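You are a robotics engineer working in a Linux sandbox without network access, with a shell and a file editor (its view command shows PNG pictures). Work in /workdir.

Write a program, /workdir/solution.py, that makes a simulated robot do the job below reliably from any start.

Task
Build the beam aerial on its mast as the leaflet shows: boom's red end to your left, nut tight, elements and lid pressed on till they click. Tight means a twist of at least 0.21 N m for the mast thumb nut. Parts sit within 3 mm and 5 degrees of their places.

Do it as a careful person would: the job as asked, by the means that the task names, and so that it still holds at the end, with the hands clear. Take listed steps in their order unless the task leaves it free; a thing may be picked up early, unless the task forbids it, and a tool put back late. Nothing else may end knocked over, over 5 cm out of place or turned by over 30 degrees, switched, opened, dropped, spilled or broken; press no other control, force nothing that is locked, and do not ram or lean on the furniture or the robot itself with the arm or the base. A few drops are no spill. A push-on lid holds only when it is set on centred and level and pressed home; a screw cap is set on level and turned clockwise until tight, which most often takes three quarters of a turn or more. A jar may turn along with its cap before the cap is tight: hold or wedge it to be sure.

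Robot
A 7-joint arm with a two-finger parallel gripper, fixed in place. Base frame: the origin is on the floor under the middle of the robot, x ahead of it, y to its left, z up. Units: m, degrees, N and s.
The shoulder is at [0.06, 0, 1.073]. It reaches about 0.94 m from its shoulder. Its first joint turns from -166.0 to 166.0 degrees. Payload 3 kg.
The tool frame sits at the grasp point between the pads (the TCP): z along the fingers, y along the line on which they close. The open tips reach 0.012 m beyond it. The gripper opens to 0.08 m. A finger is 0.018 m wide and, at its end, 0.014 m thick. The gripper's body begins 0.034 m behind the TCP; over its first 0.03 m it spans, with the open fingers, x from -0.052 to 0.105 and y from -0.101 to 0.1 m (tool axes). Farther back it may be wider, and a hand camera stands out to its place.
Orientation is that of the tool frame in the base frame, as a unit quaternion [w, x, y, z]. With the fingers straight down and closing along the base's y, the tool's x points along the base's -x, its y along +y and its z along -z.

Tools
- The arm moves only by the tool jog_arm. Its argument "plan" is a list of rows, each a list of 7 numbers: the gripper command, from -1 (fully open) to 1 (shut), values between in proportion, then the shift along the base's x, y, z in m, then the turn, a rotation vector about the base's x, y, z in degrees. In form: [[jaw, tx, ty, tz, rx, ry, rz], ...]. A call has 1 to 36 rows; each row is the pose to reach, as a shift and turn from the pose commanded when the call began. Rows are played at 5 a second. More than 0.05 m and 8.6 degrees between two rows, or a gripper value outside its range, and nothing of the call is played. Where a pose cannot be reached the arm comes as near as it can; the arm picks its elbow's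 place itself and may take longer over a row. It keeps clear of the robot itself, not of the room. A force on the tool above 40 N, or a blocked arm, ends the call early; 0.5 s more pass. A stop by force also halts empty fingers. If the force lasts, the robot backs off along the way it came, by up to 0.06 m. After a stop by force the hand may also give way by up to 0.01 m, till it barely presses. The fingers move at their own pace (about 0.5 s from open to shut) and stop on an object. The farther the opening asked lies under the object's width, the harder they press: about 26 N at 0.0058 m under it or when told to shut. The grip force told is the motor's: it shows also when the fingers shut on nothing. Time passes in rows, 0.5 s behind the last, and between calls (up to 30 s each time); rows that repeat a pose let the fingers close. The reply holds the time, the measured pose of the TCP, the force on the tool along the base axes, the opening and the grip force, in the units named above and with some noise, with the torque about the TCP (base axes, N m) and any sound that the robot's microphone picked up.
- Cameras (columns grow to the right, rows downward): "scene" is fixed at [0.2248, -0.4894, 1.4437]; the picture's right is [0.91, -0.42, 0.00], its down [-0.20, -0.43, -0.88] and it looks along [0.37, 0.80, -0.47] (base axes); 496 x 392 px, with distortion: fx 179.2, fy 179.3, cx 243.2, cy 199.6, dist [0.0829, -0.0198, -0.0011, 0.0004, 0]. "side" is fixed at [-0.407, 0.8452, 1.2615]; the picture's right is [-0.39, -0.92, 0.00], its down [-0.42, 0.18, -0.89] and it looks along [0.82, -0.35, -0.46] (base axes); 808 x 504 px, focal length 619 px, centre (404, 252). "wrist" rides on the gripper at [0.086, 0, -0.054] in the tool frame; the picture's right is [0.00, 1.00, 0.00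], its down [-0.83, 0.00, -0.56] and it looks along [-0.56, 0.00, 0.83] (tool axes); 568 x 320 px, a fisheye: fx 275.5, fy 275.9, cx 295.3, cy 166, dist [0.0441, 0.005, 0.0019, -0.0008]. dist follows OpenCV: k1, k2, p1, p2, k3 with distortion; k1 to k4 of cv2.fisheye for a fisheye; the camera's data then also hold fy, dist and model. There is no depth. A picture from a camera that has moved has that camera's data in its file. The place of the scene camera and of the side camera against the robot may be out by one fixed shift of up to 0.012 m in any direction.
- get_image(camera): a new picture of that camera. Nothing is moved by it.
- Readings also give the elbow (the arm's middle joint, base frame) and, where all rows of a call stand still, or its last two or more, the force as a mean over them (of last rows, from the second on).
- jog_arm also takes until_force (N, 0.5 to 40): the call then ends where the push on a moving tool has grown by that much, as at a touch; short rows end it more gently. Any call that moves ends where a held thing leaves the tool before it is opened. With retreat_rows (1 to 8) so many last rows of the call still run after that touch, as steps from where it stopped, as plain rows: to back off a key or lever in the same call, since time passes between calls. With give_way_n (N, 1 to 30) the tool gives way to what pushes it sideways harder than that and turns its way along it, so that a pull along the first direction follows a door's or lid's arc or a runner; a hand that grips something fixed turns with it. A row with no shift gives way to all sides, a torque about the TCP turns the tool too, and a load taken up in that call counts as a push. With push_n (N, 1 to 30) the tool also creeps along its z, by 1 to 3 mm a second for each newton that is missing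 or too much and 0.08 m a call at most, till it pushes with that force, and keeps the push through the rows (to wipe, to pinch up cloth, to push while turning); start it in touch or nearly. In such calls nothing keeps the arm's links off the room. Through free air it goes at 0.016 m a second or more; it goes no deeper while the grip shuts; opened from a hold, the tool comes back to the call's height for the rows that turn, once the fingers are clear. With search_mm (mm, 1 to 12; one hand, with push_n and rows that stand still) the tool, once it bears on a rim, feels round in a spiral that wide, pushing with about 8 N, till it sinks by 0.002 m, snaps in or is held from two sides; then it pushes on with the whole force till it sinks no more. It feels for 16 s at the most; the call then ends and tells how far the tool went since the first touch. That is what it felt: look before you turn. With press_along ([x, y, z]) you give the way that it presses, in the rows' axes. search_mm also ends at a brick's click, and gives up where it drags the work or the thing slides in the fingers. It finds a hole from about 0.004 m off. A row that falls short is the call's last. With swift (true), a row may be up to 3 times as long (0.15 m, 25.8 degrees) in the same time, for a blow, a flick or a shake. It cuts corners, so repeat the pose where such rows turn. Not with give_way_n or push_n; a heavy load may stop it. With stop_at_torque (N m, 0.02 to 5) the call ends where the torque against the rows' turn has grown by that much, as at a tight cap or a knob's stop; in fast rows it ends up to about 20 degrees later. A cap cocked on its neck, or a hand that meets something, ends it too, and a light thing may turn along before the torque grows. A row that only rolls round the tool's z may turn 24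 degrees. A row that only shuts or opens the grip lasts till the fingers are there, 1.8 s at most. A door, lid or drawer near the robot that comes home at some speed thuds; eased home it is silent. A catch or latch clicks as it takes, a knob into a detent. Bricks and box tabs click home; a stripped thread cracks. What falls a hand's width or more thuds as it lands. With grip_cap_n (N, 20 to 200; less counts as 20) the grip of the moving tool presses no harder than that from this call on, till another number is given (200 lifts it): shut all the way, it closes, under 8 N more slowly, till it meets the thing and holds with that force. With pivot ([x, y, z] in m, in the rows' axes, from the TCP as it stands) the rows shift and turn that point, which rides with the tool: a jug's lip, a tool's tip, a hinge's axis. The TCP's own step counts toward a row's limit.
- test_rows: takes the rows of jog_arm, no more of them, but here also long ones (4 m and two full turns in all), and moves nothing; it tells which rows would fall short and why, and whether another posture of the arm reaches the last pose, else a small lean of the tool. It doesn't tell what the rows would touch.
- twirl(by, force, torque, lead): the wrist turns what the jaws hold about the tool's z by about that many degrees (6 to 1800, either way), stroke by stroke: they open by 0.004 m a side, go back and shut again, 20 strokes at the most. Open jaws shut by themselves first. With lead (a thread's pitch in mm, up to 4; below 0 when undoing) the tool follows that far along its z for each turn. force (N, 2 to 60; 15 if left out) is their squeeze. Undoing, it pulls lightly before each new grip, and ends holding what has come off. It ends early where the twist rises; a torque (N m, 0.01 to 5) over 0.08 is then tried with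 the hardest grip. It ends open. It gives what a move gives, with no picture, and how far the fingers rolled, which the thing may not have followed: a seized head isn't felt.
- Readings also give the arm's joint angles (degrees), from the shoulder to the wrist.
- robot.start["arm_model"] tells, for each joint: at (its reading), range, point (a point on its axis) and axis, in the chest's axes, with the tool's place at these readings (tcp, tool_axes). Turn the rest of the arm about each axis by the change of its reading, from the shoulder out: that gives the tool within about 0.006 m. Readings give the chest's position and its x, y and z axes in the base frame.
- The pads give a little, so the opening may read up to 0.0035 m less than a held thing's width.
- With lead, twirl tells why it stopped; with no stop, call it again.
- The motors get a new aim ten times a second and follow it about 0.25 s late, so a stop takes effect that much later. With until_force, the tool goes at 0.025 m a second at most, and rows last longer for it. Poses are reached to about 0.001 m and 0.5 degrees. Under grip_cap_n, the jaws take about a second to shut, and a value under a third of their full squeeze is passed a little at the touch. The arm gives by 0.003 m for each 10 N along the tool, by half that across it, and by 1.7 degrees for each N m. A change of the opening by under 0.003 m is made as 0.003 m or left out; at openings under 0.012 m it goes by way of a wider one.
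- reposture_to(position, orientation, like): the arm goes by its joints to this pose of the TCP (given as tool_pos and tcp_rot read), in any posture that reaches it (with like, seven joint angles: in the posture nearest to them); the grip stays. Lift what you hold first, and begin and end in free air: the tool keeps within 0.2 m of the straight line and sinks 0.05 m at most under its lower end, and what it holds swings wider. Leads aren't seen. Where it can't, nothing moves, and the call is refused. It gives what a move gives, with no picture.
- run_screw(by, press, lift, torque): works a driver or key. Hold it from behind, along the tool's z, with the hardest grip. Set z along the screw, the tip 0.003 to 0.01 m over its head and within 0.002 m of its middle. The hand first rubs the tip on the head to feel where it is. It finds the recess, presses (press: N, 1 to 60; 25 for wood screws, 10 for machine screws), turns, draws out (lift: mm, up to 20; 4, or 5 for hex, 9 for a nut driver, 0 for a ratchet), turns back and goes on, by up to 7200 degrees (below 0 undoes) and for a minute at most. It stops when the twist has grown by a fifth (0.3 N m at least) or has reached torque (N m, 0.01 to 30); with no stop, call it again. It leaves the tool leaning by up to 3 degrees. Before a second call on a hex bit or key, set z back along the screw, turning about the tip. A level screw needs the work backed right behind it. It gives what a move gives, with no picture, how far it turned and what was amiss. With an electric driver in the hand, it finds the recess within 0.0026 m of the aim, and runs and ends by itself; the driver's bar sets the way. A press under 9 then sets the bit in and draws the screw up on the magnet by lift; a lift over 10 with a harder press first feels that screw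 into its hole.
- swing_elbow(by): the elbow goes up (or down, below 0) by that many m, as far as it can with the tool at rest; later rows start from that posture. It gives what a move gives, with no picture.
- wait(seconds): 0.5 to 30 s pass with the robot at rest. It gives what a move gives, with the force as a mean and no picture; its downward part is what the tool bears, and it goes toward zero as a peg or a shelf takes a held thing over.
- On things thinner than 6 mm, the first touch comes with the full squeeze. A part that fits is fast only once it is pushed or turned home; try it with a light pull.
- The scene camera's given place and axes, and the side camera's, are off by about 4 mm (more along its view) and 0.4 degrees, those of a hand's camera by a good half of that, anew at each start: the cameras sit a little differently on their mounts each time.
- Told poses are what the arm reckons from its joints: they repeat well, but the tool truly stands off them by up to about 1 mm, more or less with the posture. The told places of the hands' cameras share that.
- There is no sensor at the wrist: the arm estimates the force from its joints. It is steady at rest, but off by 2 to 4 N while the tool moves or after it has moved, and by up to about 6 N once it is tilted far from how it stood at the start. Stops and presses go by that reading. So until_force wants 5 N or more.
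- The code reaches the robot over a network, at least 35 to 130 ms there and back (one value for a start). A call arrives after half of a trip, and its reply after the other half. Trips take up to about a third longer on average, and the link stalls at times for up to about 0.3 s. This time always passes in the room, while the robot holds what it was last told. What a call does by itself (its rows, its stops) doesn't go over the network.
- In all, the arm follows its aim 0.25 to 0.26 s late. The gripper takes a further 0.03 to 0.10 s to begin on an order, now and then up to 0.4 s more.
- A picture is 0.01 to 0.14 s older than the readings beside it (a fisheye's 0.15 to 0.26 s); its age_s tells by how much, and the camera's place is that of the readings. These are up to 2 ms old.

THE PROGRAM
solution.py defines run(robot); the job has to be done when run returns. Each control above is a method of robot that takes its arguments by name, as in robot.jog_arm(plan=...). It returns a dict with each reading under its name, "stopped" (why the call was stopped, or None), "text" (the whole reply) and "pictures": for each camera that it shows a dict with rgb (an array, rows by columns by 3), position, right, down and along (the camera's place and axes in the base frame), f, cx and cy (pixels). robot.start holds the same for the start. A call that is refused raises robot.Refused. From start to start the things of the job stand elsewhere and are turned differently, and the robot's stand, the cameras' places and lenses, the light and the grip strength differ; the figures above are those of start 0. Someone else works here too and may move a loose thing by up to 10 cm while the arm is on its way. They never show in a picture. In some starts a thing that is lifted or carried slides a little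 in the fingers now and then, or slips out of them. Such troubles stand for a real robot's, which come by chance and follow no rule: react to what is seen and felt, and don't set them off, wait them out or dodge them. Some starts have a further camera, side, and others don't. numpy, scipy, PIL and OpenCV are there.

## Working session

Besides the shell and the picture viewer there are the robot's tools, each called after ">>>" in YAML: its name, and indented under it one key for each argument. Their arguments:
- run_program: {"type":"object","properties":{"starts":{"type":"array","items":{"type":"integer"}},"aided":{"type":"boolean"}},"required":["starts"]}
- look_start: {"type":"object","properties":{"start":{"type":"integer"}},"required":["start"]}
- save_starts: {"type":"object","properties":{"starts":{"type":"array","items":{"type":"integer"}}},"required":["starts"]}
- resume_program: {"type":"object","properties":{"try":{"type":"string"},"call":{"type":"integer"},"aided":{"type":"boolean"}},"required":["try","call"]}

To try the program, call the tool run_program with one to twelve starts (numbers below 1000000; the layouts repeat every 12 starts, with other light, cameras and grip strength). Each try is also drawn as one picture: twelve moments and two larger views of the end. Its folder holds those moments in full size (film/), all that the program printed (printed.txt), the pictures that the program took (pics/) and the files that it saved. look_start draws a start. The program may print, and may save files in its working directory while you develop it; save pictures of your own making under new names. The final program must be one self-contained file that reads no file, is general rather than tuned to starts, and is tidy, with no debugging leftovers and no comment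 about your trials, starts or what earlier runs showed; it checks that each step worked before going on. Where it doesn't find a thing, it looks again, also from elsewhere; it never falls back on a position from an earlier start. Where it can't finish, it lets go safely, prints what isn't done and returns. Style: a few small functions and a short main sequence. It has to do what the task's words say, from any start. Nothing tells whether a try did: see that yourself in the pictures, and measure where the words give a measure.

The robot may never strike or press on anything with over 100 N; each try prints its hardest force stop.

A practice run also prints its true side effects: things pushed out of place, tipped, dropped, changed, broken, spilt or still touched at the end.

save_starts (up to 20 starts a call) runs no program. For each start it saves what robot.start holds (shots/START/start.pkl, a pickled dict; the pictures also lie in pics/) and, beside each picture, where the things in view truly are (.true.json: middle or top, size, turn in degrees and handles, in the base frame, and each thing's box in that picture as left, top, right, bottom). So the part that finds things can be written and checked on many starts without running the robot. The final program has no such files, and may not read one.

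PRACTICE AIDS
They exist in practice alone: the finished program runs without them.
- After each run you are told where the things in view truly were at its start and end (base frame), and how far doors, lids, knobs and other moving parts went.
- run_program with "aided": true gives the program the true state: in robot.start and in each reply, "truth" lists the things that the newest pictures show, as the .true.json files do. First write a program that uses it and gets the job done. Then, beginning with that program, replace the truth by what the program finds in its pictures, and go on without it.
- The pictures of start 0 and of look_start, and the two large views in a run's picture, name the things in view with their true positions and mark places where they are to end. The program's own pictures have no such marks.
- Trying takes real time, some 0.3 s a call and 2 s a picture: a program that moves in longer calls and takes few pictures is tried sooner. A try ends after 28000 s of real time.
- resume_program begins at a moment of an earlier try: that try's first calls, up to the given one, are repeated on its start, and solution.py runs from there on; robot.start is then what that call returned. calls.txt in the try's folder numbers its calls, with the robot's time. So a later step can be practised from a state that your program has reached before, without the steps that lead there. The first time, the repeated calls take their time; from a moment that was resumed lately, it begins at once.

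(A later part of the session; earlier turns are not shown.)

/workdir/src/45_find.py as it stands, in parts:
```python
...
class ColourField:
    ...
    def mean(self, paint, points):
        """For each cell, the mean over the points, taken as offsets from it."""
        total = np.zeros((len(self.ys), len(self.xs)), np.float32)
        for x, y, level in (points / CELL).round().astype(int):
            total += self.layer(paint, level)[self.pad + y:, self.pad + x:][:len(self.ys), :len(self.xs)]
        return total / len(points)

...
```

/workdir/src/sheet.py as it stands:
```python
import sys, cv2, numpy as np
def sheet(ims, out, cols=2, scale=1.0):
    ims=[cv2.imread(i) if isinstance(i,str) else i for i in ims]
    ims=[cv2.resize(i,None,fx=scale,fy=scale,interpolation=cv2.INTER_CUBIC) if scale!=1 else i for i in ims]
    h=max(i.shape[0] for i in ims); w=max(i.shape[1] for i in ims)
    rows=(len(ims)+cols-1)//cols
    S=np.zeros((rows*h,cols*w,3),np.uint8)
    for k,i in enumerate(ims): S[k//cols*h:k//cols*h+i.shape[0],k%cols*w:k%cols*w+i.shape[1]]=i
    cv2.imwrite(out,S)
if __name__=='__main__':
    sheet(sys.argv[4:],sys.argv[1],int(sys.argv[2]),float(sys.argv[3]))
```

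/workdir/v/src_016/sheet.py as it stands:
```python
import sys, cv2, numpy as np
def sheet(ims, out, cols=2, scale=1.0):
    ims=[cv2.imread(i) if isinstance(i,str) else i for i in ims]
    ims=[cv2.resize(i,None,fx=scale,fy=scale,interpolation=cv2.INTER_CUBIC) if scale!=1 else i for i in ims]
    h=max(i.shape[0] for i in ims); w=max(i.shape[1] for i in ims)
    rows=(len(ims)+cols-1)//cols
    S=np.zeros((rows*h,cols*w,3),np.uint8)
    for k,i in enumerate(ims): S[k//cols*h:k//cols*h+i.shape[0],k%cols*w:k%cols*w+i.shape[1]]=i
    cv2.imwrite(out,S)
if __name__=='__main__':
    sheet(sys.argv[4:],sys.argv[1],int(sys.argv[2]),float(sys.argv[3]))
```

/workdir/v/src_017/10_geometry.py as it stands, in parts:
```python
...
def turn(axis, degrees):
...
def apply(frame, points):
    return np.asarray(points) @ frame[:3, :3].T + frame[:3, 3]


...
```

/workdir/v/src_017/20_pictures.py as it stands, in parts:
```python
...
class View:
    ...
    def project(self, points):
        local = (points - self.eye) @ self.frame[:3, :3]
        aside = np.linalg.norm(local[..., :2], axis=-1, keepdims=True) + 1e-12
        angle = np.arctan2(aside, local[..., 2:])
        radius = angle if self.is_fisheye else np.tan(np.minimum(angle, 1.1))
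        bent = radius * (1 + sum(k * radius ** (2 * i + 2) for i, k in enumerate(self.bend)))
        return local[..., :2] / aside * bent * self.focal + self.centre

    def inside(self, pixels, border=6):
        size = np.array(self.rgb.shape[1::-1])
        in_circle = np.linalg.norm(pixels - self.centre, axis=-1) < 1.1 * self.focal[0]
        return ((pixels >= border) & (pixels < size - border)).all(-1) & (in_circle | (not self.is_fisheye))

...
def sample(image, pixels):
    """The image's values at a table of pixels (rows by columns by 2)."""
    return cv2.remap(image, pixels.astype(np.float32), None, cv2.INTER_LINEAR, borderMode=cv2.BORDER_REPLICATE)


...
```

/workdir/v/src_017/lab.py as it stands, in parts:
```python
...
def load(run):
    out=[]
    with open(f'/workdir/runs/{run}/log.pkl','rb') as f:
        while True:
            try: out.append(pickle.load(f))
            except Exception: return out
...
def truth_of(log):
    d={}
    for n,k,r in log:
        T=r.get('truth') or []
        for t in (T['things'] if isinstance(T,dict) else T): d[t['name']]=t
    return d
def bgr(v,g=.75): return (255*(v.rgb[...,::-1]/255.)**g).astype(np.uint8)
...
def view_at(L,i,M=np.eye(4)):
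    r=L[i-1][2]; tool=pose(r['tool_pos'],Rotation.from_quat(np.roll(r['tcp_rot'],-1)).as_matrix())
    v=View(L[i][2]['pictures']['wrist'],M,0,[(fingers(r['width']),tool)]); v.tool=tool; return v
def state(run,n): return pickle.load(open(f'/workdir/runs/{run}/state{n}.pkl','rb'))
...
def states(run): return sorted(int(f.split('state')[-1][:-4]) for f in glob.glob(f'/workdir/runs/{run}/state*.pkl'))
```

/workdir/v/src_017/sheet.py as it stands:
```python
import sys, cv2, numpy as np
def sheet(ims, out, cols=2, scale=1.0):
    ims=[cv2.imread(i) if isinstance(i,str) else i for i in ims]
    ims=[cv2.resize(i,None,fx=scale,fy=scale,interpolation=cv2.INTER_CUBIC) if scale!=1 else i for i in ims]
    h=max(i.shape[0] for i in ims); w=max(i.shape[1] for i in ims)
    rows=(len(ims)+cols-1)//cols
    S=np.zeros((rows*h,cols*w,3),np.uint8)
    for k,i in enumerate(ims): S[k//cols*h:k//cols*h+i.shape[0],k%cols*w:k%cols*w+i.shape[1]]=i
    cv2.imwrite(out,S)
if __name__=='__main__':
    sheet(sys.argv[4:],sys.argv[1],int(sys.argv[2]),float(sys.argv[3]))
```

>>> run_program:
  starts: [36,37,38,39,40,41,42,43,44,45,46,47]
  aided: true

```text
start 36: the program ran to its end; ended at 778 s after 369 calls; force stops 0; side effects: none; picture: runs/023_start36/film.png
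truly, at the start (base frame, m): aerial boom middle [0.25, 0.528, 0.747], turned -45.0 degrees; mast thumb nut middle [0.513, 0.441, 0.747], turned -72.0 degrees; white reflector element middle [0.395, 0.514, 0.753], turned -51.0 degrees; black dipole element middle [0.266, 0.643, 0.757], turned -42.0 degrees; red director element middle [0.441, 0.353, 0.75], turned 104.0 degrees; orange director element middle [0.15, 0.743, 0.75], turned -179.0 degrees; yellow director element middle [0.341, 0.544, 0.753], turned -58.0 degrees; green director element middle [0.305, 0.778, 0.753], turned -53.0 degrees; blue director element middle [0.422, 0.63, 0.753], turned -39.0 degrees; purple director element middle [0.328, 0.619, 0.753], turned -61.0 degrees; dipole lid middle [0.231, 0.841, 0.746], turned -154.0 degrees
truly, at the end (base frame, m): aerial boom middle [0.425, 0.685, 0.807], turned -44.0 degrees; mast thumb nut middle [0.428, 0.682, 0.822], turned -34.0 degrees; white reflector element middle [0.299, 0.806, 0.817], turned -44.0 degrees; black dipole element middle [0.333, 0.774, 0.821], turned -44.0 degrees; red director element middle [0.366, 0.742, 0.817], turned 136.0 degrees; orange director element middle [0.397, 0.712, 0.817], turned -44.0 degrees; yellow director element middle [0.458, 0.653, 0.817], turned -43.0 degrees; green director element middle [0.491, 0.621, 0.817], turned 136.0 degrees; blue director element middle [0.524, 0.589, 0.817], turned 136.0 degrees; purple director element middle [0.557, 0.558, 0.817], turned -44.0 degrees; dipole lid middle [0.333, 0.774, 0.836], turned 136.0 degrees; beam aerial leaflet middle [0.582, 0.844, 0.873], turned -34.0 degrees; blue test plug middle [0.152, 0.879, 0.746], turned -45.0 degrees; blue test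 plug middle [0.115, 0.915, 0.746], turned -45.0 degrees; blue test lead middle [0.048, 0.812, 0.743]; black test plug middle [0.077, 0.953, 0.746], turned -45.0 degrees
The aerial is built.

start 37: the program ran to its end; ended at 868 s after 414 calls; force stops 0; side effects: none; picture: runs/023_start37/film.png
truly, at the start (base frame, m): aerial boom middle [0.209, 0.469, 0.747], turned -47.0 degrees; mast thumb nut middle [0.511, 0.579, 0.747], turned -6.0 degrees; white reflector element middle [0.356, 0.478, 0.753], turned -56.0 degrees; black dipole element middle [0.251, 0.639, 0.757], turned -35.0 degrees; red director element middle [0.454, 0.343, 0.75], turned -169.0 degrees; orange director element middle [0.208, 0.738, 0.75], turned 50.0 degrees; yellow director element middle [0.346, 0.577, 0.753], turned -42.0 degrees; green director element middle [0.143, 0.653, 0.753], turned -35.0 degrees; blue director element middle [0.415, 0.43, 0.75], turned -38.0 degrees; purple director element middle [0.272, 0.581, 0.753], turned -46.0 degrees; dipole lid middle [0.314, 0.805, 0.746], turned -123.0 degrees
truly, at the end (base frame, m): aerial boom middle [0.39, 0.65, 0.807], turned -45.0 degrees; mast thumb nut middle [0.392, 0.647, 0.822], turned 16.0 degrees; white reflector element middle [0.266, 0.773, 0.817], turned -44.0 degrees; black dipole element middle [0.299, 0.74, 0.821], turned -45.0 degrees; red director element middle [0.331, 0.708, 0.817], turned -45.0 degrees; orange director element middle [0.363, 0.677, 0.817], turned -45.0 degrees; yellow director element middle [0.422, 0.618, 0.817], turned -45.0 degrees; green director element middle [0.455, 0.585, 0.817], turned -45.0 degrees; blue director element middle [0.487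, 0.553, 0.817], turned -45.0 degrees; purple director element middle [0.52, 0.521, 0.817], turned -45.0 degrees; dipole lid middle [0.299, 0.74, 0.836], turned -45.0 degrees; beam aerial leaflet middle [0.563, 0.769, 0.873], turned -43.0 degrees; blue test plug middle [0.116, 0.843, 0.746], turned -45.0 degrees; blue test plug middle [0.08, 0.88, 0.746], turned -45.0 degrees; blue test lead middle [0.013, 0.777, 0.743]; black test plug middle [0.042, 0.917, 0.746], turned -45.0 degrees
the white part is not where it was; looking again
The aerial is built.

start 38: the program ran to its end; ended at 972 s after 457 calls; force stops 0; side effects: none; picture: runs/023_start38/film.png
truly, at the start (base frame, m): aerial boom middle [0.211, 0.464, 0.747], turned -43.0 degrees; mast thumb nut middle [0.589, 0.503, 0.747], turned -138.0 degrees; white reflector element middle [0.343, 0.484, 0.753], turned -49.0 degrees; black dipole element middle [0.244, 0.607, 0.757], turned -42.0 degrees; red director element middle [0.461, 0.324, 0.75], turned 53.0 degrees; orange director element middle [0.088, 0.728, 0.75], turned 13.0 degrees; yellow director element middle [0.363, 0.586, 0.753], turned -52.0 degrees; green director element middle [0.248, 0.735, 0.75], turned -13.0 degrees; blue director element middle [0.471, 0.437, 0.75], turned -148.0 degrees; purple director element middle [0.268, 0.56, 0.753], turned -52.0 degrees; dipole lid middle [0.154, 0.778, 0.746], turned -152.0 degrees; swab tube middle [0.509, 0.226, 0.783], turned -35.0 degrees; flux jar middle [0.569, 0.286, 0.764], turned -35.0 degrees; alcohol bottle middle [0.629, 0.346, 0.789], turned -35.0 degrees
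truly, at the end (base frame, m): aerial boom middle [0.391, 0.649, 0.807], turned -45.0 degrees; mast thumb nut middle [0.392, 0.647, 0.822], turned -39.0 degrees; white reflector element middle [0.267, 0.773, 0.817], turned -45.0 degrees; black dipole element middle [0.3, 0.74, 0.821], turned -45.0 degrees; red director element middle [0.332, 0.708, 0.817], turned 134.0 degrees; orange director element middle [0.363, 0.677, 0.817], turned -45.0 degrees; yellow director element middle [0.423, 0.617, 0.817], turned 135.0 degrees; green director element middle [0.455, 0.584, 0.817], turned -45.0 degrees; blue director element middle [0.488, 0.552, 0.817], turned 135.0 degrees; purple director element middle [0.52, 0.519, 0.817], turned -45.0 degrees; dipole lid middle [0.3, 0.74, 0.836], turned -45.0 degrees; beam aerial leaflet middle [0.492, 0.791, 0.873], turned -29.0 degrees; blue test plug middle [0.116, 0.843, 0.746], turned -45.0 degrees; blue test plug middle [0.08, 0.88, 0.746], turned -45.0 degrees; blue test lead middle [0.013, 0.777, 0.743]; black test plug middle [0.042, 0.917, 0.746], turned -45.0 degrees
the white part is not where it was; looking again
The aerial is built.

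start 39: the program ran to its end; ended at 1084 s after 536 calls; force stops 0; side effects: none; picture: runs/023_start39/film.png
truly, at the start (base frame, m): aerial boom middle [0.32, 0.425, 0.747], turned -41.0 degrees; mast thumb nut middle [0.667, 0.496, 0.747], turned -88.0 degrees; white reflector element middle [0.538, 0.443, 0.75], turned 145.0 degrees; black dipole element middle [0.376, 0.536, 0.757], turned -40.0 degrees; red director element middle [0.554, 0.306, 0.75], turned 143.0 degrees; orange director element middle [0.251, 0.664, 0.75], turned -48.0 degrees; yellow director element middle [0.469, 0.47, 0.75], turned -31.0 degrees; green director element middle [0.353, 0.628, 0.753], turned -25.0 degrees; blue director element middle [0.539, 0.372, 0.753], turned -42.0 degrees; purple director element middle [0.412, 0.497, 0.753], turned -50.0 degrees; dipole lid middle [0.478, 0.686, 0.746], turned 61.0 degrees; swab tube middle [0.651, 0.156, 0.783], turned -35.0 degrees; flux jar middle [0.711, 0.216, 0.764], turned -35.0 degrees
truly, at the end (base frame, m): aerial boom middle [0.532, 0.579, 0.807], turned -44.0 degrees; mast thumb nut middle [0.534, 0.576, 0.822], turned -56.0 degrees; white reflector element middle [0.407, 0.701, 0.817], turned -44.0 degrees; black dipole element middle [0.44, 0.669, 0.821], turned -44.0 degrees; red director element middle [0.473, 0.636, 0.817], turned 136.0 degrees; orange director element middle [0.504, 0.606, 0.817], turned -44.0 degrees; yellow director element middle [0.564, 0.547, 0.817], turned -44.0 degrees; green director element middle [0.597, 0.515, 0.817], turned 136.0 degrees; blue director element middle [0.63, 0.482, 0.817], turned -44.0 degrees; purple director element middle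 [0.663, 0.45, 0.817], turned -44.0 degrees; dipole lid middle [0.44, 0.669, 0.836], turned 136.0 degrees; blue test plug middle [0.258, 0.772, 0.746], turned -45.0 degrees; beam aerial leaflet middle [0.741, 0.711, 0.873], turned -51.0 degrees; blue test plug middle [0.221, 0.809, 0.746], turned -45.0 degrees; blue test lead middle [0.154, 0.706, 0.743]; black test plug middle [0.183, 0.847, 0.746], turned -45.0 degrees
the lid part did not go onto its seat; looking again
The aerial is built.

start 40: the program ran to its end; ended at 830 s after 365 calls; force stops 0; side effects: none; picture: runs/023_start40/film.png
truly, at the start (base frame, m): aerial boom middle [0.197, 0.5, 0.747], turned -44.0 degrees; mast thumb nut middle [0.568, 0.599, 0.747], turned 85.0 degrees; white reflector element middle [0.504, 0.482, 0.75], turned 24.0 degrees; black dipole element middle [0.309, 0.611, 0.757], turned 129.0 degrees; red director element middle [0.522, 0.323, 0.75], turned 78.0 degrees; orange director element middle [0.146, 0.675, 0.75], turned 119.0 degrees; yellow director element middle [0.388, 0.514, 0.753], turned -38.0 degrees; green director element middle [0.234, 0.635, 0.753], turned -57.0 degrees; blue director element middle [0.397, 0.43, 0.753], turned -43.0 degrees; purple director element middle [0.302, 0.512, 0.753], turned -28.0 degrees; dipole lid middle [0.414, 0.777, 0.746], turned -106.0 degrees
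truly, at the end (base frame, m): aerial boom middle [0.425, 0.614, 0.807], turned -44.0 degrees; mast thumb nut middle [0.428, 0.612, 0.822], turned -59.0 degrees; white reflector element middle [0.3, 0.735, 0.817], turned 136.0 degrees; black dipole element middle [0.333, 0.703, 0.821], turned 136.0 degrees; red director element middle [0.366, 0.671, 0.817], turned 136.0 degrees; orange director element middle [0.398, 0.641, 0.817], turned -44.0 degrees; yellow director element middle [0.458, 0.582, 0.817], turned -44.0 degrees; green director element middle [0.491, 0.55, 0.817], turned -44.0 degrees; blue director element middle [0.524, 0.518, 0.817], turned -44.0 degrees; purple director element middle [0.557, 0.486, 0.817], turned -44.0 degrees; dipole lid middle [0.333, 0.703, 0.836], turned 136.0 degrees; beam aerial leaflet middle [0.568, 0.848, 0.873], turned -42.0 degrees; blue test plug middle [0.152, 0.808, 0.746], turned -45.0 degrees; blue test plug middle [0.115, 0.845, 0.746], turned -45.0 degrees; blue test lead middle [0.048, 0.741, 0.743]; black test plug middle [0.077, 0.882, 0.746], turned -45.0 degrees
The aerial is built.

start 41: the program ran to its end; ended at 873 s after 401 calls; force stops 0; side effects: none; picture: runs/023_start41/film.png
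truly, at the start (base frame, m): aerial boom middle [0.198, 0.483, 0.747], turned -43.0 degrees; mast thumb nut middle [0.567, 0.433, 0.747], turned 127.0 degrees; white reflector element middle [0.489, 0.57, 0.75], turned 54.0 degrees; black dipole element middle [0.233, 0.611, 0.757], turned -43.0 degrees; red director element middle [0.495, 0.377, 0.75], turned -177.0 degrees; orange director element middle [0.149, 0.785, 0.75], turned -81.0 degrees; yellow director element middle [0.37, 0.601, 0.753], turned -41.0 degrees; green director element middle [0.21, 0.656, 0.753], turned -47.0 degrees; blue director element middle [0.365, 0.44, 0.753], turned -59.0 degrees; purple director element middle [0.275, 0.516, 0.753], turned -70.0 degrees; dipole lid middle [0.303, 0.738, 0.746], turned -20.0 degrees
truly, at the end (base frame, m): aerial boom middle [0.39, 0.649, 0.807], turned -45.0 degrees; mast thumb nut middle [0.392, 0.647, 0.822], turned -143.0 degrees; white reflector element middle [0.267, 0.773, 0.817], turned 135.0 degrees; black dipole element middle [0.299, 0.74, 0.821], turned -45.0 degrees; red director element middle [0.332, 0.708, 0.817], turned 135.0 degrees; orange director element middle [0.363, 0.676, 0.817], turned 134.0 degrees; yellow director element middle [0.422, 0.617, 0.817], turned 135.0 degrees; green director element middle [0.454, 0.584, 0.817], turned -45.0 degrees; blue director element middle [0.487, 0.552, 0.817], turned -45.0 degrees; purple director element middle [0.519, 0.519, 0.817], turned -45.0 degrees; dipole lid middle [0.299, 0.74, 0.836], turned -45.0 degrees; beam aerial leaflet middle [0.46, 0.846, 0.873], turned -46.0 degrees; blue test plug middle [0.116, 0.843, 0.746], turned -45.0 degrees; blue test plug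 middle [0.08, 0.88, 0.746], turned -45.0 degrees; blue test lead middle [0.013, 0.777, 0.743]; black test plug middle [0.042, 0.917, 0.746], turned -45.0 degrees
The aerial is built.

start 42: the program ran to its end; ended at 905 s after 410 calls; force stops 0; side effects: none; picture: runs/023_start42/film.png
truly, at the start (base frame, m): aerial boom middle [0.398, 0.218, 0.747], turned -42.0 degrees; mast thumb nut middle [0.701, 0.306, 0.747], turned -24.0 degrees; white reflector element middle [0.576, 0.179, 0.753], turned -42.0 degrees; black dipole element middle [0.467, 0.349, 0.757], turned -41.0 degrees; red director element middle [0.801, 0.139, 0.75], turned 96.0 degrees; orange director element middle [0.317, 0.43, 0.75], turned -87.0 degrees; yellow director element middle [0.595, 0.3, 0.753], turned -34.0 degrees; green director element middle [0.412, 0.391, 0.753], turned -50.0 degrees; blue director element middle [0.619, 0.13, 0.753], turned -35.0 degrees; purple director element middle [0.487, 0.281, 0.75], turned 149.0 degrees; dipole lid middle [0.516, 0.622, 0.746], turned -148.0 degrees; swab tube middle [0.721, -0.057, 0.783], turned -35.0 degrees; flux jar middle [0.781, 0.004, 0.764], turned -35.0 degrees
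truly, at the end (base frame, m): aerial boom middle [0.602, 0.367, 0.807], turned -44.0 degrees; mast thumb nut middle [0.605, 0.364, 0.822], turned -51.0 degrees; white reflector element middle [0.476, 0.487, 0.817], turned -44.0 degrees; black dipole element middle [0.509, 0.455, 0.821], turned -44.0 degrees; red director element middle [0.542, 0.424, 0.817], turned -43.0 degrees; orange director element middle [0.574, 0.393, 0.817], turned -44.0 degrees; yellow director element middle [0.635, 0.335, 0.817], turned -44.0 degrees; green director element middle [0.668, 0.303, 0.817], turned -44.0 degrees; blue director element middle [0.701, 0.272, 0.817], turned -43.0 degrees; purple director element middle [0.735, 0.24, 0.817], turned -44.0 degrees; dipole lid middle [0.509, 0.455, 0.836], turned 136.0 degrees; blue test plug middle [0.328, 0.56, 0.746], turned -45.0 degrees; beam aerial leaflet middle [0.814, 0.461, 0.873], turned -61.0 degrees; blue test plug middle [0.292, 0.597, 0.746], turned -45.0 degrees; blue test lead middle [0.225, 0.494, 0.743]; black test plug middle [0.254, 0.635, 0.746], turned -45.0 degrees
The aerial is built.

start 43: the program ran to its end; ended at 956 s after 466 calls; force stops 0; side effects: none; picture: runs/023_start43/film.png
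truly, at the start (base frame, m): aerial boom middle [0.408, 0.377, 0.747], turned 3.0 degrees; mast thumb nut middle [0.691, 0.569, 0.747], turned 174.0 degrees; white reflector element middle [0.521, 0.582, 0.753], turned 4.0 degrees; black dipole element middle [0.317, 0.48, 0.757], turned 5.0 degrees; red director element middle [0.666, 0.457, 0.75], turned -166.0 degrees; orange director element middle [0.187, 0.565, 0.75], turned 25.0 degrees; yellow director element middle [0.446, 0.532, 0.75], turned -7.0 degrees; green director element middle [0.248, 0.504, 0.753], turned -2.0 degrees; blue director element middle [0.576, 0.61, 0.753], turned -9.0 degrees; purple director element middle [0.385, 0.496, 0.753], turned -4.0 degrees; dipole lid middle [0.274, 0.75, 0.746], turned -39.0 degrees
truly, at the end (base frame, m): aerial boom middle [0.417, 0.635, 0.807], turned 1.0 degrees; mast thumb nut middle [0.42, 0.635, 0.822], turned 146.0 degrees; white reflector element middle [0.242, 0.632, 0.817], turned 1.0 degrees; black dipole element middle [0.288, 0.633, 0.821], turned 0.0 degrees; red director element middle [0.334, 0.634, 0.817], turned 1.0 degrees; orange director element middle [0.378, 0.634, 0.817], turned 2.0 degrees; yellow director element middle [0.462, 0.636, 0.817], turned 1.0 degrees; green director element middle [0.508, 0.636, 0.817], turned 1.0 degrees; blue director element middle [0.554, 0.637, 0.817], turned -179.0 degrees; purple director element middle [0.6, 0.638, 0.817], turned 1.0 degrees; dipole lid middle [0.288, 0.633, 0.836], turned 1.0 degrees; blue test plug middle [0.086, 0.578, 0.746], turned 0.0 degrees; blue test plug middle [0.034, 0.578, 0.746], turned 0.0 degrees; beam aerial leaflet middle [0.551, 0.823, 0.873],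 turned -2.0 degrees; blue test lead middle [0.06, 0.458, 0.743]; black test plug middle [-0.019, 0.578, 0.746], turned 0.0 degrees
the green part has been moved; looking again
The aerial is built.

start 44: the program ran to its end; ended at 1039 s after 484 calls; force stops 0; side effects: none; picture: runs/023_start44/film.png
truly, at the start (base frame, m): aerial boom middle [0.476, 0.292, 0.747], turned -89.0 degrees; mast thumb nut middle [0.767, 0.025, 0.747], turned 46.0 degrees; white reflector element middle [0.63, 0.15, 0.75], turned 83.0 degrees; black dipole element middle [0.619, 0.319, 0.757], turned -93.0 degrees; red director element middle [0.508, -0.006, 0.75], turned 161.0 degrees; orange director element middle [0.665, 0.459, 0.75], turned -46.0 degrees; yellow director element middle [0.555, 0.242, 0.753], turned -99.0 degrees; green director element middle [0.554, 0.397, 0.753], turned -95.0 degrees; blue director element middle [0.642, 0.072, 0.75], turned 85.0 degrees; purple director element middle [0.666, 0.257, 0.75], turned 104.0 degrees; dipole lid middle [0.808, 0.46, 0.746], turned 110.0 degrees
truly, at the end (base frame, m): aerial boom middle [0.735, 0.233, 0.807], turned -89.0 degrees; mast thumb nut middle [0.735, 0.23, 0.822], turned -146.0 degrees; white reflector element middle [0.732, 0.408, 0.817], turned -89.0 degrees; black dipole element middle [0.733, 0.362, 0.821], turned -89.0 degrees; red director element middle [0.734, 0.316, 0.817], turned 91.0 degrees; orange director element middle [0.734, 0.272, 0.817], turned -89.0 degrees; yellow director element middle [0.736, 0.188, 0.817], turned -89.0 degrees; green director element middle [0.736, 0.142, 0.817], turned -89.0 degrees; blue director element middle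 [0.737, 0.096, 0.817], turned -89.0 degrees; purple director element middle [0.738, 0.05, 0.817], turned -89.0 degrees; dipole lid middle [0.733, 0.362, 0.836], turned -89.0 degrees; beam aerial leaflet middle [0.927, 0.189, 0.873], turned -92.0 degrees; blue test plug middle [0.678, 0.564, 0.746], turned -90.0 degrees; blue test plug middle [0.678, 0.616, 0.746], turned -90.0 degrees; blue test lead middle [0.558, 0.59, 0.743]; black test plug middle [0.678, 0.669, 0.746], turned -90.0 degrees
The aerial is built.

start 45: the program ran to its end; ended at 1193 s after 588 calls; force stops 0; side effects: none; picture: runs/023_start45/film.png
truly, at the start (base frame, m): aerial boom middle [0.282, 0.437, 0.747], turned -44.0 degrees; mast thumb nut middle [0.483, 0.43, 0.747], turned 135.0 degrees; white reflector element middle [0.468, 0.533, 0.753], turned -43.0 degrees; black dipole element middle [0.339, 0.744, 0.757], turned -35.0 degrees; red director element middle [0.54, 0.355, 0.75], turned -147.0 degrees; orange director element middle [0.131, 0.681, 0.75], turned -88.0 degrees; yellow director element middle [0.273, 0.604, 0.753], turned -50.0 degrees; green director element middle [0.207, 0.626, 0.753], turned -35.0 degrees; blue director element middle [0.54, 0.514, 0.753], turned -66.0 degrees; purple director element middle [0.374, 0.549, 0.75], turned -47.0 degrees; dipole lid middle [0.294, 0.817, 0.746], turned -56.0 degrees; blue test lead middle [0.084, 0.777, 0.743]; blue test plug middle [0.187, 0.843, 0.746], turned -45.0 degrees
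truly, at the end (base frame, m): aerial boom middle [0.461, 0.649, 0.807], turned -46.0 degrees; mast thumb nut middle [0.463, 0.647, 0.822], turned 160.0 degrees; white reflector element middle [0.34, 0.775, 0.817], turned -46.0 degrees; black dipole element middle [0.372, 0.742, 0.821], turned 134.0 degrees; red director element middle [0.404, 0.709, 0.817], turned 134.0 degrees; orange director element middle [0.434, 0.677, 0.817], turned -46.0 degrees; yellow director element middle [0.493, 0.616, 0.817], turned -46.0 degrees; green director element middle [0.524, 0.583, 0.817], turned -47.0 degrees; blue director element middle [0.556, 0.55, 0.817], turned 134.0 degrees; purple director element middle [0.588, 0.517, 0.817], turned -46.0 degrees; dipole lid middle [0.372, 0.742, 0.836], turned 134.0 degrees; beam aerial leaflet middle [0.585, 0.758, 0.873], turned -47.0 degrees; blue test plug middle [0.187, 0.843, 0.746], turned -45.0 degrees; blue test plug middle [0.15, 0.88, 0.746], turned -45.0 degrees; blue test lead middle [0.084, 0.777, 0.743]; black test plug middle [0.113, 0.917, 0.746], turned -45.0 degrees
the part slipped out of the fingers; looking again
the part slipped out of the fingers; looking again
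the part slipped out of the fingers; looking again
The aerial is built.

start 46: the program ran to its end; ended at 943 s after 448 calls; force stops 0; side effects: none; picture: runs/023_start46/film.png
truly, at the start (base frame, m): aerial boom middle [0.217, 0.465, 0.747], turned -44.0 degrees; mast thumb nut middle [0.593, 0.543, 0.747], turned 164.0 degrees; white reflector element middle [0.441, 0.54, 0.75], turned 32.0 degrees; black dipole element middle [0.233, 0.624, 0.757], turned -47.0 degrees; red director element middle [0.498, 0.414, 0.75], turned -42.0 degrees; orange director element middle [0.179, 0.725, 0.75], turned 128.0 degrees; yellow director element middle [0.346, 0.622, 0.75], turned 6.0 degrees; green director element middle [0.193, 0.658, 0.753], turned -50.0 degrees; blue director element middle [0.384, 0.431, 0.753], turned -45.0 degrees; purple director element middle [0.286, 0.54, 0.753], turned -23.0 degrees; dipole lid middle [0.291, 0.798, 0.746], turned 70.0 degrees; swab tube middle [0.509, 0.226, 0.783], turned -35.0 degrees; flux jar middle [0.569, 0.286, 0.764], turned -35.0 degrees; alcohol bottle middle [0.629, 0.346, 0.789], turned -35.0 degrees
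truly, at the end (base frame, m): aerial boom middle [0.39, 0.649, 0.807], turned -45.0 degrees; mast thumb nut middle [0.392, 0.647, 0.822], turned 83.0 degrees; white reflector element middle [0.267, 0.773, 0.817], turned -45.0 degrees; black dipole element middle [0.3, 0.74, 0.821], turned -45.0 degrees; red director element middle [0.332, 0.708, 0.817], turned 134.0 degrees; orange director element middle [0.363, 0.677, 0.817], turned -45.0 degrees; yellow director element middle [0.422, 0.617, 0.817], turned 135.0 degrees; green director element middle [0.455, 0.584, 0.817], turned -46.0 degrees; blue director element middle [0.487, 0.552, 0.817], turned -44.0 degrees; purple director element middle [0.519, 0.519, 0.817], turned -45.0 degrees; dipole lid middle [0.3, 0.74, 0.836], turned 135.0 degrees; blue test plug middle [0.116, 0.843, 0.746], turned -45.0 degrees; blue test plug middle [0.08, 0.88, 0.746], turned -45.0 degrees; beam aerial leaflet middle [0.63, 0.733, 0.873], turned -38.0 degrees; blue test lead middle [0.013, 0.777, 0.743]; black test plug middle [0.042, 0.917, 0.746], turned -45.0 degrees
the white part is not where it was; looking again
The aerial is built.

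start 47: the program ran to its end; ended at 864 s after 383 calls; force stops 0; side effects: none; picture: runs/023_start47/film.png
truly, at the start (base frame, m): aerial boom middle [0.3, 0.393, 0.747], turned -45.0 degrees; mast thumb nut middle [0.691, 0.368, 0.747], turned 30.0 degrees; white reflector element middle [0.459, 0.372, 0.753], turned -49.0 degrees; black dipole element middle [0.363, 0.53, 0.757], turned -55.0 degrees; red director element middle [0.547, 0.278, 0.753], turned -67.0 degrees; orange director element middle [0.222, 0.62, 0.75], turned 100.0 degrees; yellow director element middle [0.417, 0.393, 0.753], turned -44.0 degrees; green director element middle [0.293, 0.552, 0.75], turned 140.0 degrees; blue director element middle [0.512, 0.335, 0.75], turned -56.0 degrees; purple director element middle [0.446, 0.515, 0.753], turned -40.0 degrees; dipole lid middle [0.356, 0.62, 0.746], turned -158.0 degrees; swab tube middle [0.615, 0.12, 0.783], turned -35.0 degrees; flux jar middle [0.675, 0.18, 0.764], turned -35.0 degrees
truly, at the end (base frame, m): aerial boom middle [0.496, 0.544, 0.807], turned -45.0 degrees; mast thumb nut middle [0.499, 0.541, 0.822], turned 116.0 degrees; white reflector element middle [0.373, 0.667, 0.817], turned -45.0 degrees; black dipole element middle [0.406, 0.634, 0.821], turned -45.0 degrees; red director element middle [0.438, 0.602, 0.817], turned -45.0 degrees; orange director element middle [0.469, 0.571, 0.817], turned 135.0 degrees; yellow director element middle [0.528, 0.511, 0.817], turned -45.0 degrees; green director element middle [0.561, 0.479, 0.817], turned 135.0 degrees; blue director element middle [0.593, 0.446, 0.817], turned -45.0 degrees; purple director element middle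 [0.626, 0.414, 0.817], turned -45.0 degrees; dipole lid middle [0.406, 0.634, 0.836], turned 135.0 degrees; beam aerial leaflet middle [0.6, 0.676, 0.873], turned -28.0 degrees; blue test plug middle [0.222, 0.737, 0.746], turned -45.0 degrees; blue test plug middle [0.186, 0.774, 0.746], turned -45.0 degrees; blue test lead middle [0.119, 0.67, 0.743]; black test plug middle [0.148, 0.811, 0.746], turned -45.0 degrees
the yellow part has been moved; looking again
The aerial is built.
```

```bash
cd /workdir && export OMP_NUM_THREADS=1 OPENBLAS_NUM_THREADS=1 && tail -60 runs/023_start39/trace.txt | cut -c1-220; echo; grep -n -B6 -A1 TROUBLE runs/023_start45/trace.txt | cut -c1-200; cat /tmp/tw.py
```

```text
426 886 refit purple 0.79 158.40 [-0.   0.4  0. ][0.  0.  0.3]
429 890 grip purple -0.1mm 26.20 [-0.4 -0.4  0.2][ 0.1  0.3 -0. ]
431 891 refit purple 0.72 138.40 [0.5 0.5 0. ][-0.   0.  -0.1]
432 893 route 14 0.12 1.07 17.0mm
435 898 refit purple 0.70 136.40 [-0.1 -0.2  0.3][ 0.4 -0.1 -0. ]
435 898 refit boom 0.49 131.80 [-0.5 -0.2  0. ][ 0. -0.  0.]
438 901 refit purple 0.73 136.40 [ 0.1 -0.2  0.2][-0.1  0.1 -0. ]
438 901 refit boom 0.57 100.80 [-0.1  0.2  0. ][ 0.  -0.   0.1]
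440 904 touch purple 1.5mm
441 911 search purple 0.3mm 0.1mm [-0.6 -0.7 -1.1] snap  it sank and bears again, or is h
443 913 move lid MOUNT 0 lean 0 0 w38 a180.0 open 52 52 cost 0.0 0.0
443 913 route 15 0.10 1.10 16.6mm
446 919 refit lid 0.67 91.60 [-0.5 -0.2  0. ][ 0.  -0.   0.2]
449 923 grip lid -0.2mm 26.60 [-0.2 -0.5 -0.5][-0.   0.   0.2]
451 924 refit lid 0.73 80.60 [ 0.8 -0.5  0. ][ 0. -0. -0.]
452 926 route 24 0.11 0.76 17.0mm
455 933 refit lid 0.56 81.60 [ 6.7  0.2 -4.8][-0.  -8.1 -0. ]
455 933 refit black 0.77 304.40 [ 0.1 -0.  -0. ][-0.  -0.  -0.1]
458 935 refit lid 0.59 81.60 [-0.3 -0.  -0. ][ 0.  -0.   0.1]
458 935 refit black 0.70 212.20 [ 0.3  0.2 -0. ][0. 0. 0.]
460 938 touch lid 2.2mm
461 944 search lid -4.4mm 6.1mm [-3.5  4.2 -6.7] None  it sank and bears again, or is h
463 951 search lid -4.7mm 6.2mm [-0.6  0.   0.3] None  it sank and bears again, or is h
466 954 refit lid 0.52 80.60 [-0.1 -0.2  0.3][ 0.1 -1.6 -0. ]
466 954 refit black 0.73 230.60 [-0.1 -0.1 -0. ][-0.  -0.  -0.1]
469 957 refit lid 0.62 80.60 [0.  0.  0.1][ 0.1 -0.5 -0.1]
469 957 refit black 0.71 191.20 [-0.3  0.1  0. ][-0. -0. -0.]
471 960 touch lid 2.3mm
472 965 search lid -4.7mm 5.1mm [-2.8  3.4 -7.2] None  it sank and bears again, or is h
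474 974 search lid -4.8mm 5.3mm [-0.3  0.4  0. ] None  it sank and bears again, or is h
477 977 refit lid 0.52 80.60 [0.1 0.1 0.4][-0.  -0.8  0. ]
477 977 refit black 0.73 226.60 [ 0.1 -0.1 -0. ][ 0. -0. -0.]
480 979 refit lid 0.63 80.60 [-0.2  0.   0.1][ 0.  -0.2 -0. ]
480 979 refit black 0.70 189.20 [ 0. -0. -0.][0. 0. 0.]
482 982 touch lid 3.0mm
483 988 search lid -4.2mm 5.2mm [-2.7  4.2 -6.9] None  it sank and bears again, or is h
485 996 search lid -4.2mm 5.3mm [-0.6  0.  -0.2] None  it sank and bears again, or is h
486 998 TROUBLE the lid part did not go onto its seat
487 1001 route 26 0.12 0.52 17.0mm
491 1012 route 11 0.17 2.00 17.0mm
494 1017 route 8 0.24 2.00 17.0mm
497 1021 route 7 0.20 1.16 17.0mm
500 1025 route 11 0.20 1.14 17.0mm
503 1029 route 7 0.20 1.91 17.0mm
506 1033 route 9 0.19 1.80 17.0mm
509 1037 route 13 0.15 1.83 17.0mm
512 1042 route 13 0.15 1.97 17.0mm
515 1047 find lid 0.58 [274.5 570.2 740. ][-0.   0.  14.6]
515 1047 move lid MOUNT 0 lean 0 0 w38 a180.0 open 52 52 cost 0.0 0.0
515 1047 route 18 0.12 2.00 17.0mm
518 1055 refit lid 0.65 91.60 [-0.1  0.3  0. ][ 0.  -0.  -0.7]
521 1059 grip lid -0.2mm 26.50 [0.4 0.1 0.3][ 0.2 -0.1  0.1]
523 1060 refit lid 0.80 79.60 [ 0.  -0.7 -0. ][-0.   0.  -0.4]
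524 1062 route 24 0.11 0.76 17.0mm
527 1069 refit lid 0.70 80.60 [-0.1  1.3 -0.3][-0.2  0.  -0.2]
527 1069 refit black 0.71 305.80 [-0.5  0.2 -0. ][0. 0. 0.]
530 1072 refit lid 0.75 79.60 [-0.2  0.3 -0.1][-0.  -0.2  0. ]
530 1072 refit black 0.70 219.80 [ 0.1 -0.3 -0. ][-0. -0. -0.]
532 1075 touch lid 0.6mm
533 1081 search lid -0.9mm 0.0mm [-0.1 -0.2 -1. ] snap  it sank and bears again, or is h

97-149 436 move black MOUNT 0 lean -10 -10 w32 a179.0 open 46 38 cost 0.0 1.3
98-149 436 route 15 0.10 0.83 17.0mm
99-152 443 refit black 0.71 265.40 [-0.2 -0.2 -0. ][0.  0.  0.3]
100-155 448 grip black -0.4mm 33.60 [-0.4 -0.3  0. ][ 0.  -0.1  0.2]
101-157 449 refit black 0.58 218.40 [ 1.1 -1.2 -0. ][-0.   0.  -0.5]
102-158 450 route 20 0.11 0.72 17.0mm
103:159 452 TROUBLE the part slipped out of the fingers
104-161 455 route 15 0.21 1.73 17.0mm
--
120-185 491 move black MOUNT 0 lean -10 -10 w32 a179.0 open 46 38 cost 0.0 1.3
121-185 491 route 8 0.12 1.16 17.0mm
122-188 504 refit black 0.72 263.40 [-0.4 -0.3 -0. ][-0. -0.  0.]
123-191 508 grip black -0.4mm 33.00 [-0.1 -0.4 -0.3][0.1 0.1 0.2]
124-193 509 refit black 0.63 213.40 [-0.2  1.1  0. ][ 0.  -0.   0.4]
125-194 511 route 15 0.11 0.71 17.0mm
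126:195 513 TROUBLE the part slipped out of the fingers
127-197 515 route 13 0.21 1.47 17.0mm
--
227-377 836 refit orange 0.76 202.40 [ 0.5 -0.5  0. ][ 0.  -0.  -0.6]
228-377 836 move orange MOUNT 0 lean 0 0 w20 a198.0 open 34 23 cost 0.0 1.9
229-377 836 route 20 0.06 0.55 17.0mm
230-380 845 refit orange 0.79 170.40 [-0.6 -0.4  0. ][-0.   0.   0.3]
231-383 850 grip orange -0.1mm 33.60 [-0.1 -0.1  0. ][0.1 0.  0.1]
232-385 851 refit orange 0.59 138.80 [-0.7 -0.1 -0. ][-0.   0.   0.8]
233:386 853 TROUBLE the part slipped out of the fingers
234-388 856 route 8 0.21 2.00 17.0mm
exec(open('/workdir/src/lab.py').read())
def load_until(run,nmax):
    out=[]
    with open(f'/workdir/runs/{run}/log.pkl','rb') as f:
        while len(out)<nmax:
            try: out.append(pickle.load(f))
            except Exception: break
    return out
for run in sys.argv[1:]:
    tr=[l.split() for l in open(f'/workdir/runs/{run}/trace.txt')]; n=max(int(w[0]) for w in tr if w[2]=='twirl')
    L=load_until(run,n+8); s=''
    for i,(nm,k,r) in enumerate(L):
        if nm=='twirl' and i>n-6 and (k['torque']>.2 or r['stopped']):
            t=truth_of([L[i]]).get('mast thumb nut',{}); s+=f" | {k['torque']} rolled {r['fingers rolled']:.0f} {'STOP' if r['stopped'] else '-'} yaw {t.get('yaw')}"
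    print(run,'F',[w[5] for w in tr if w[2]=='grip'][0],s)
```

```bash
cd /workdir && export OMP_NUM_THREADS=1 OPENBLAS_NUM_THREADS=1 && python3 /tmp/tw.py $(cd runs; ls -d 023_*) 2>&1 | cut -c1-260; grep -c search runs/023_*/trace.txt; ls runs/023_start39 | head -40; cat runs/023_start39/printed.txt | tail
```

```text
023_start36 F 34.60  | 0.12 rolled 2 STOP yaw -17.0 | 0.3 rolled 2 STOP yaw -34.0
023_start37 F 29.10  | 0.12 rolled 521 STOP yaw 32.0 | 0.3 rolled 17 STOP yaw 16.0
023_start38 F 29.00  | 0.12 rolled 2 STOP yaw -22.0 | 0.3 rolled 60 - yaw -38.0 | 0.26 rolled 2 STOP yaw -39.0
023_start39 F 25.80  | 0.12 rolled 521 STOP yaw -36.0 | 0.3 rolled 11 STOP yaw -56.0
023_start40 F 44.00  | 0.12 rolled 520 STOP yaw -40.0 | 0.3 rolled 60 - yaw -55.0 | 0.26 rolled 60 - yaw -59.0 | 0.22 rolled 2 STOP yaw -59.0
023_start41 F 40.40  | 0.12 rolled 2 STOP yaw -126.0 | 0.3 rolled 2 STOP yaw -143.0
023_start42 F 27.80  | 0.12 rolled 12 STOP yaw -38.0 | 0.3 rolled 1 STOP yaw -51.0
023_start43 F 23.00  | 0.12 rolled 2 STOP yaw 164.0 | 0.3 rolled 2 STOP yaw 146.0
023_start44 F 30.00  | 0.12 rolled 2 STOP yaw -128.0 | 0.3 rolled 60 - yaw -146.0 | 0.26 rolled 17 STOP yaw -146.0
023_start45 F 33.10  | 0.12 rolled 513 STOP yaw 179.0 | 0.3 rolled 11 STOP yaw 160.0
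023_start46 F 28.90  | 0.12 rolled 495 STOP yaw 97.0 | 0.3 rolled 42 STOP yaw 83.0
023_start47 F 22.70  | 0.12 rolled 1 STOP yaw 133.0 | 0.3 rolled 2 STOP yaw 116.0
runs/023_start36/trace.txt:11
runs/023_start37/trace.txt:11
runs/023_start38/trace.txt:11
runs/023_start39/trace.txt:17
runs/023_start40/trace.txt:11
runs/023_start41/trace.txt:11
runs/023_start42/trace.txt:11
runs/023_start43/trace.txt:11
runs/023_start44/trace.txt:12
runs/023_start45/trace.txt:11
runs/023_start46/trace.txt:11
runs/023_start47/trace.txt:11
calls.txt
film
film.png
log.pkl
pics
printed.txt
solution.py
state115.pkl
state133.pkl
state152.pkl
state172.pkl
state192.pkl
state212.pkl
state230.pkl
state249.pkl
state269.pkl
state287.pkl
state30.pkl
state306.pkl
state326.pkl
state344.pkl
state363.pkl
state383.pkl
state403.pkl
state423.pkl
state443.pkl
state48.pkl
state515.pkl
state66.pkl
state86.pkl
trace.txt
the lid part did not go onto its seat; looking again
The aerial is built.
```

```bash
cd /workdir && export OMP_NUM_THREADS=1 OPENBLAS_NUM_THREADS=1 && cat > /tmp/heard.py <<'E'
exec(open('/workdir/src/lab.py').read())
for run in sys.argv[1:]:
    H=collections.Counter(); S=collections.Counter(); fmax=0; last=None
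    with open(f'/workdir/runs/{run}/log.pkl','rb') as f:
        while True:
            try: n,k,r=pickle.load(f)
            except Exception: break
            if r.get('heard'): H[r['heard']]+=1
            if r.get('stopped'): S[r['stopped'][:38]]+=1
            if 'wrist_force' in r: fmax=max(fmax,np.linalg.norm(r['wrist_force']))
            if r.get('truth'):
                t=truth_of([(n,k,r)]).get('mast thumb nut'); last=t or last
    print(run,dict(H),round(fmax,1))
print(S); print(last)
E
python3 /tmp/heard.py $(cd runs; ls -d 023_*) 2>&1 | cut -c1-600
```

```text
023_start36 {'snap': 9} 5.6
023_start37 {'snap': 9} 4.9
023_start38 {'snap': 9} 6.9
023_start39 {'snap': 9} 14.6
023_start40 {'snap': 9} 14.2
023_start41 {'snap': 9} 10.8
023_start42 {'snap': 9} 8.1
023_start43 {'snap': 9} 10.8
023_start44 {'snap': 9} 11.0
023_start45 {'snap': 9} 9.1
023_start46 {'snap': 9} 9.3
023_start47 {'snap': 9} 6.8
Counter({'stopped in row 5: it sank and bears ag': 10, 'stopped in row 5: the force on the too': 4, 'stopped in row 8: the force on the too': 2, 'the twist at the wrist rose to the tor': 2, 'stopped in row 7: the force on the too': 2, 'stopped in row 13: the force on the to': 1, 'stopped in row 6: the force on the too': 1})
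{'name': 'mast thumb nut', 'centre': [0.499, 0.541, 0.822], 'size': [0.028, 0.027, 0.014], 'yaw': 116.0, 'tilt': 0, 'foot_top_z': [0.815, 0.829]}
```

View /workdir/runs/023_start45/film.png

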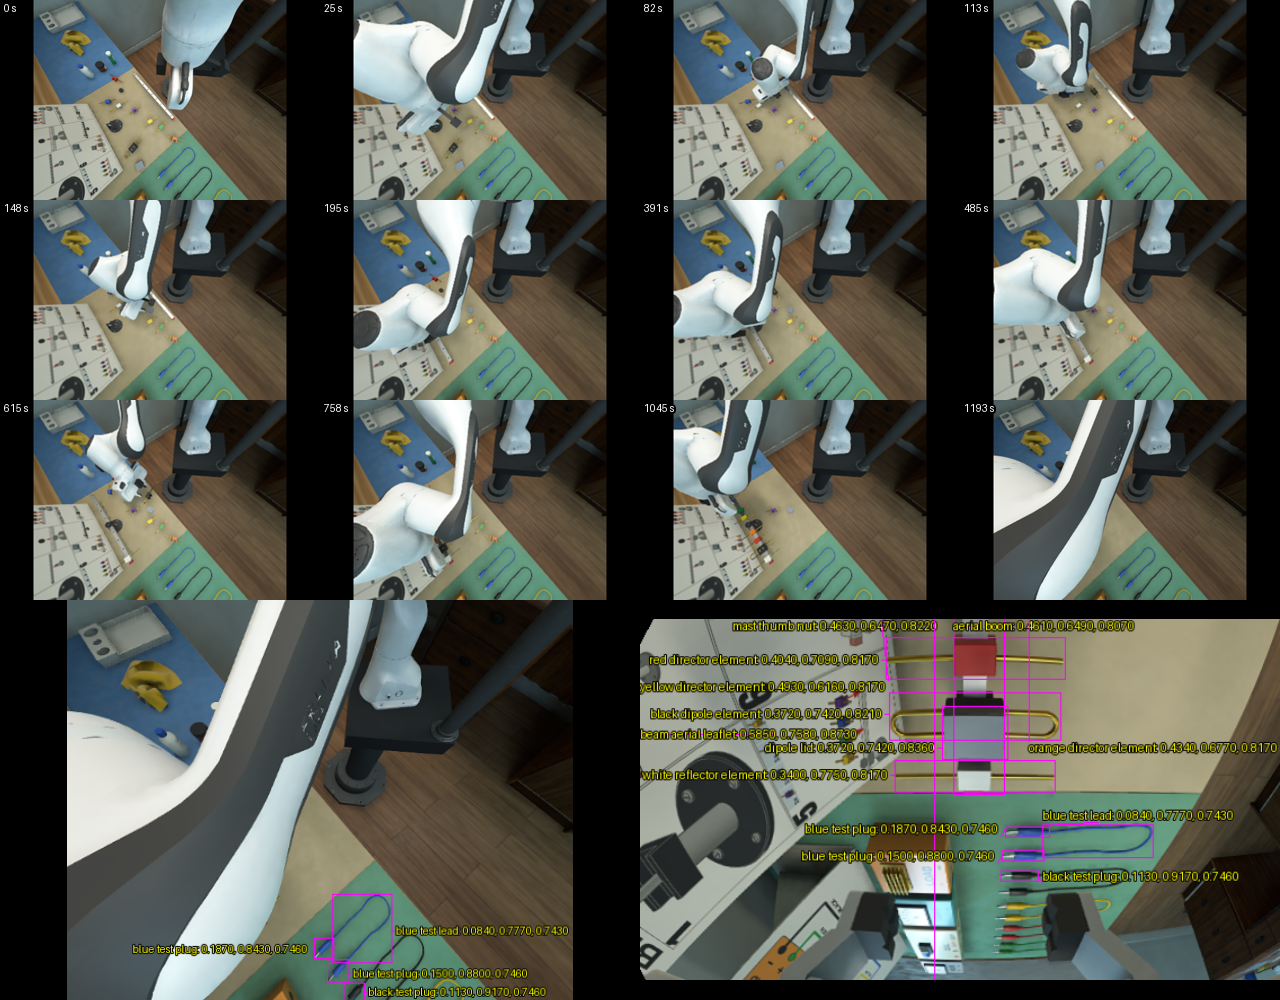

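```bash
cd /workdir && export OMP_NUM_THREADS=1 OPENBLAS_NUM_THREADS=1 && cat > /tmp/leaf.py <<'E'
exec(open('/workdir/src/lab.py').read())
ims=[]
for s in range(36,48):
    run=f'023_start{s}'; L=[]
    with open(f'/workdir/runs/{run}/log.pkl','rb') as f:
        for i in range(40): L.append(pickle.load(f))
    _,bench,cl,M,cast,T=state(run,states(run)[0])
    F=T['leaflet'][0]@turn('x',-28)
    xs=np.linspace(-.21,.21,630); zs=np.linspace(.297,0,446)
    X,Z=np.meshgrid(xs,zs); P=apply(F,np.stack([X,0*X,Z],-1))
    best=None
    for i,(n,k,r) in enumerate(L):
        if n=='get_image':
            v=view_at(L,i,M); px=v.project(P); ok=v.inside(px)
            sc=(ok.mean())*np.sqrt(abs(np.cross(px[223,400]-px[223,230],px[300,315]-px[140,315])))
            if best is None or sc>best[0]: best=sc,v,px,ok
    _,v,px,ok=best
    im=sample(bgr(v).astype(np.float32),px)*ok[...,None]
    ims.append(cv2.resize(im.astype(np.uint8),(480,340)))
cv2.imwrite('/tmp/leaf.png',np.vstack([np.hstack(ims[i:i+3]) for i in range(0,12,3)]))
E
python3 /tmp/leaf.py 2>&1 | tail -3
```

```text
/tmp/leaf.py:15: DeprecationWarning: Arrays of 2-dimensional vectors are deprecated. Use arrays of 3-dimensional vectors instead. (deprecated in NumPy 2.0)
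  sc=(ok.mean())*np.sqrt(abs(np.cross(px[223,400]-px[223,230],px[300,315]-px[140,315])))
```

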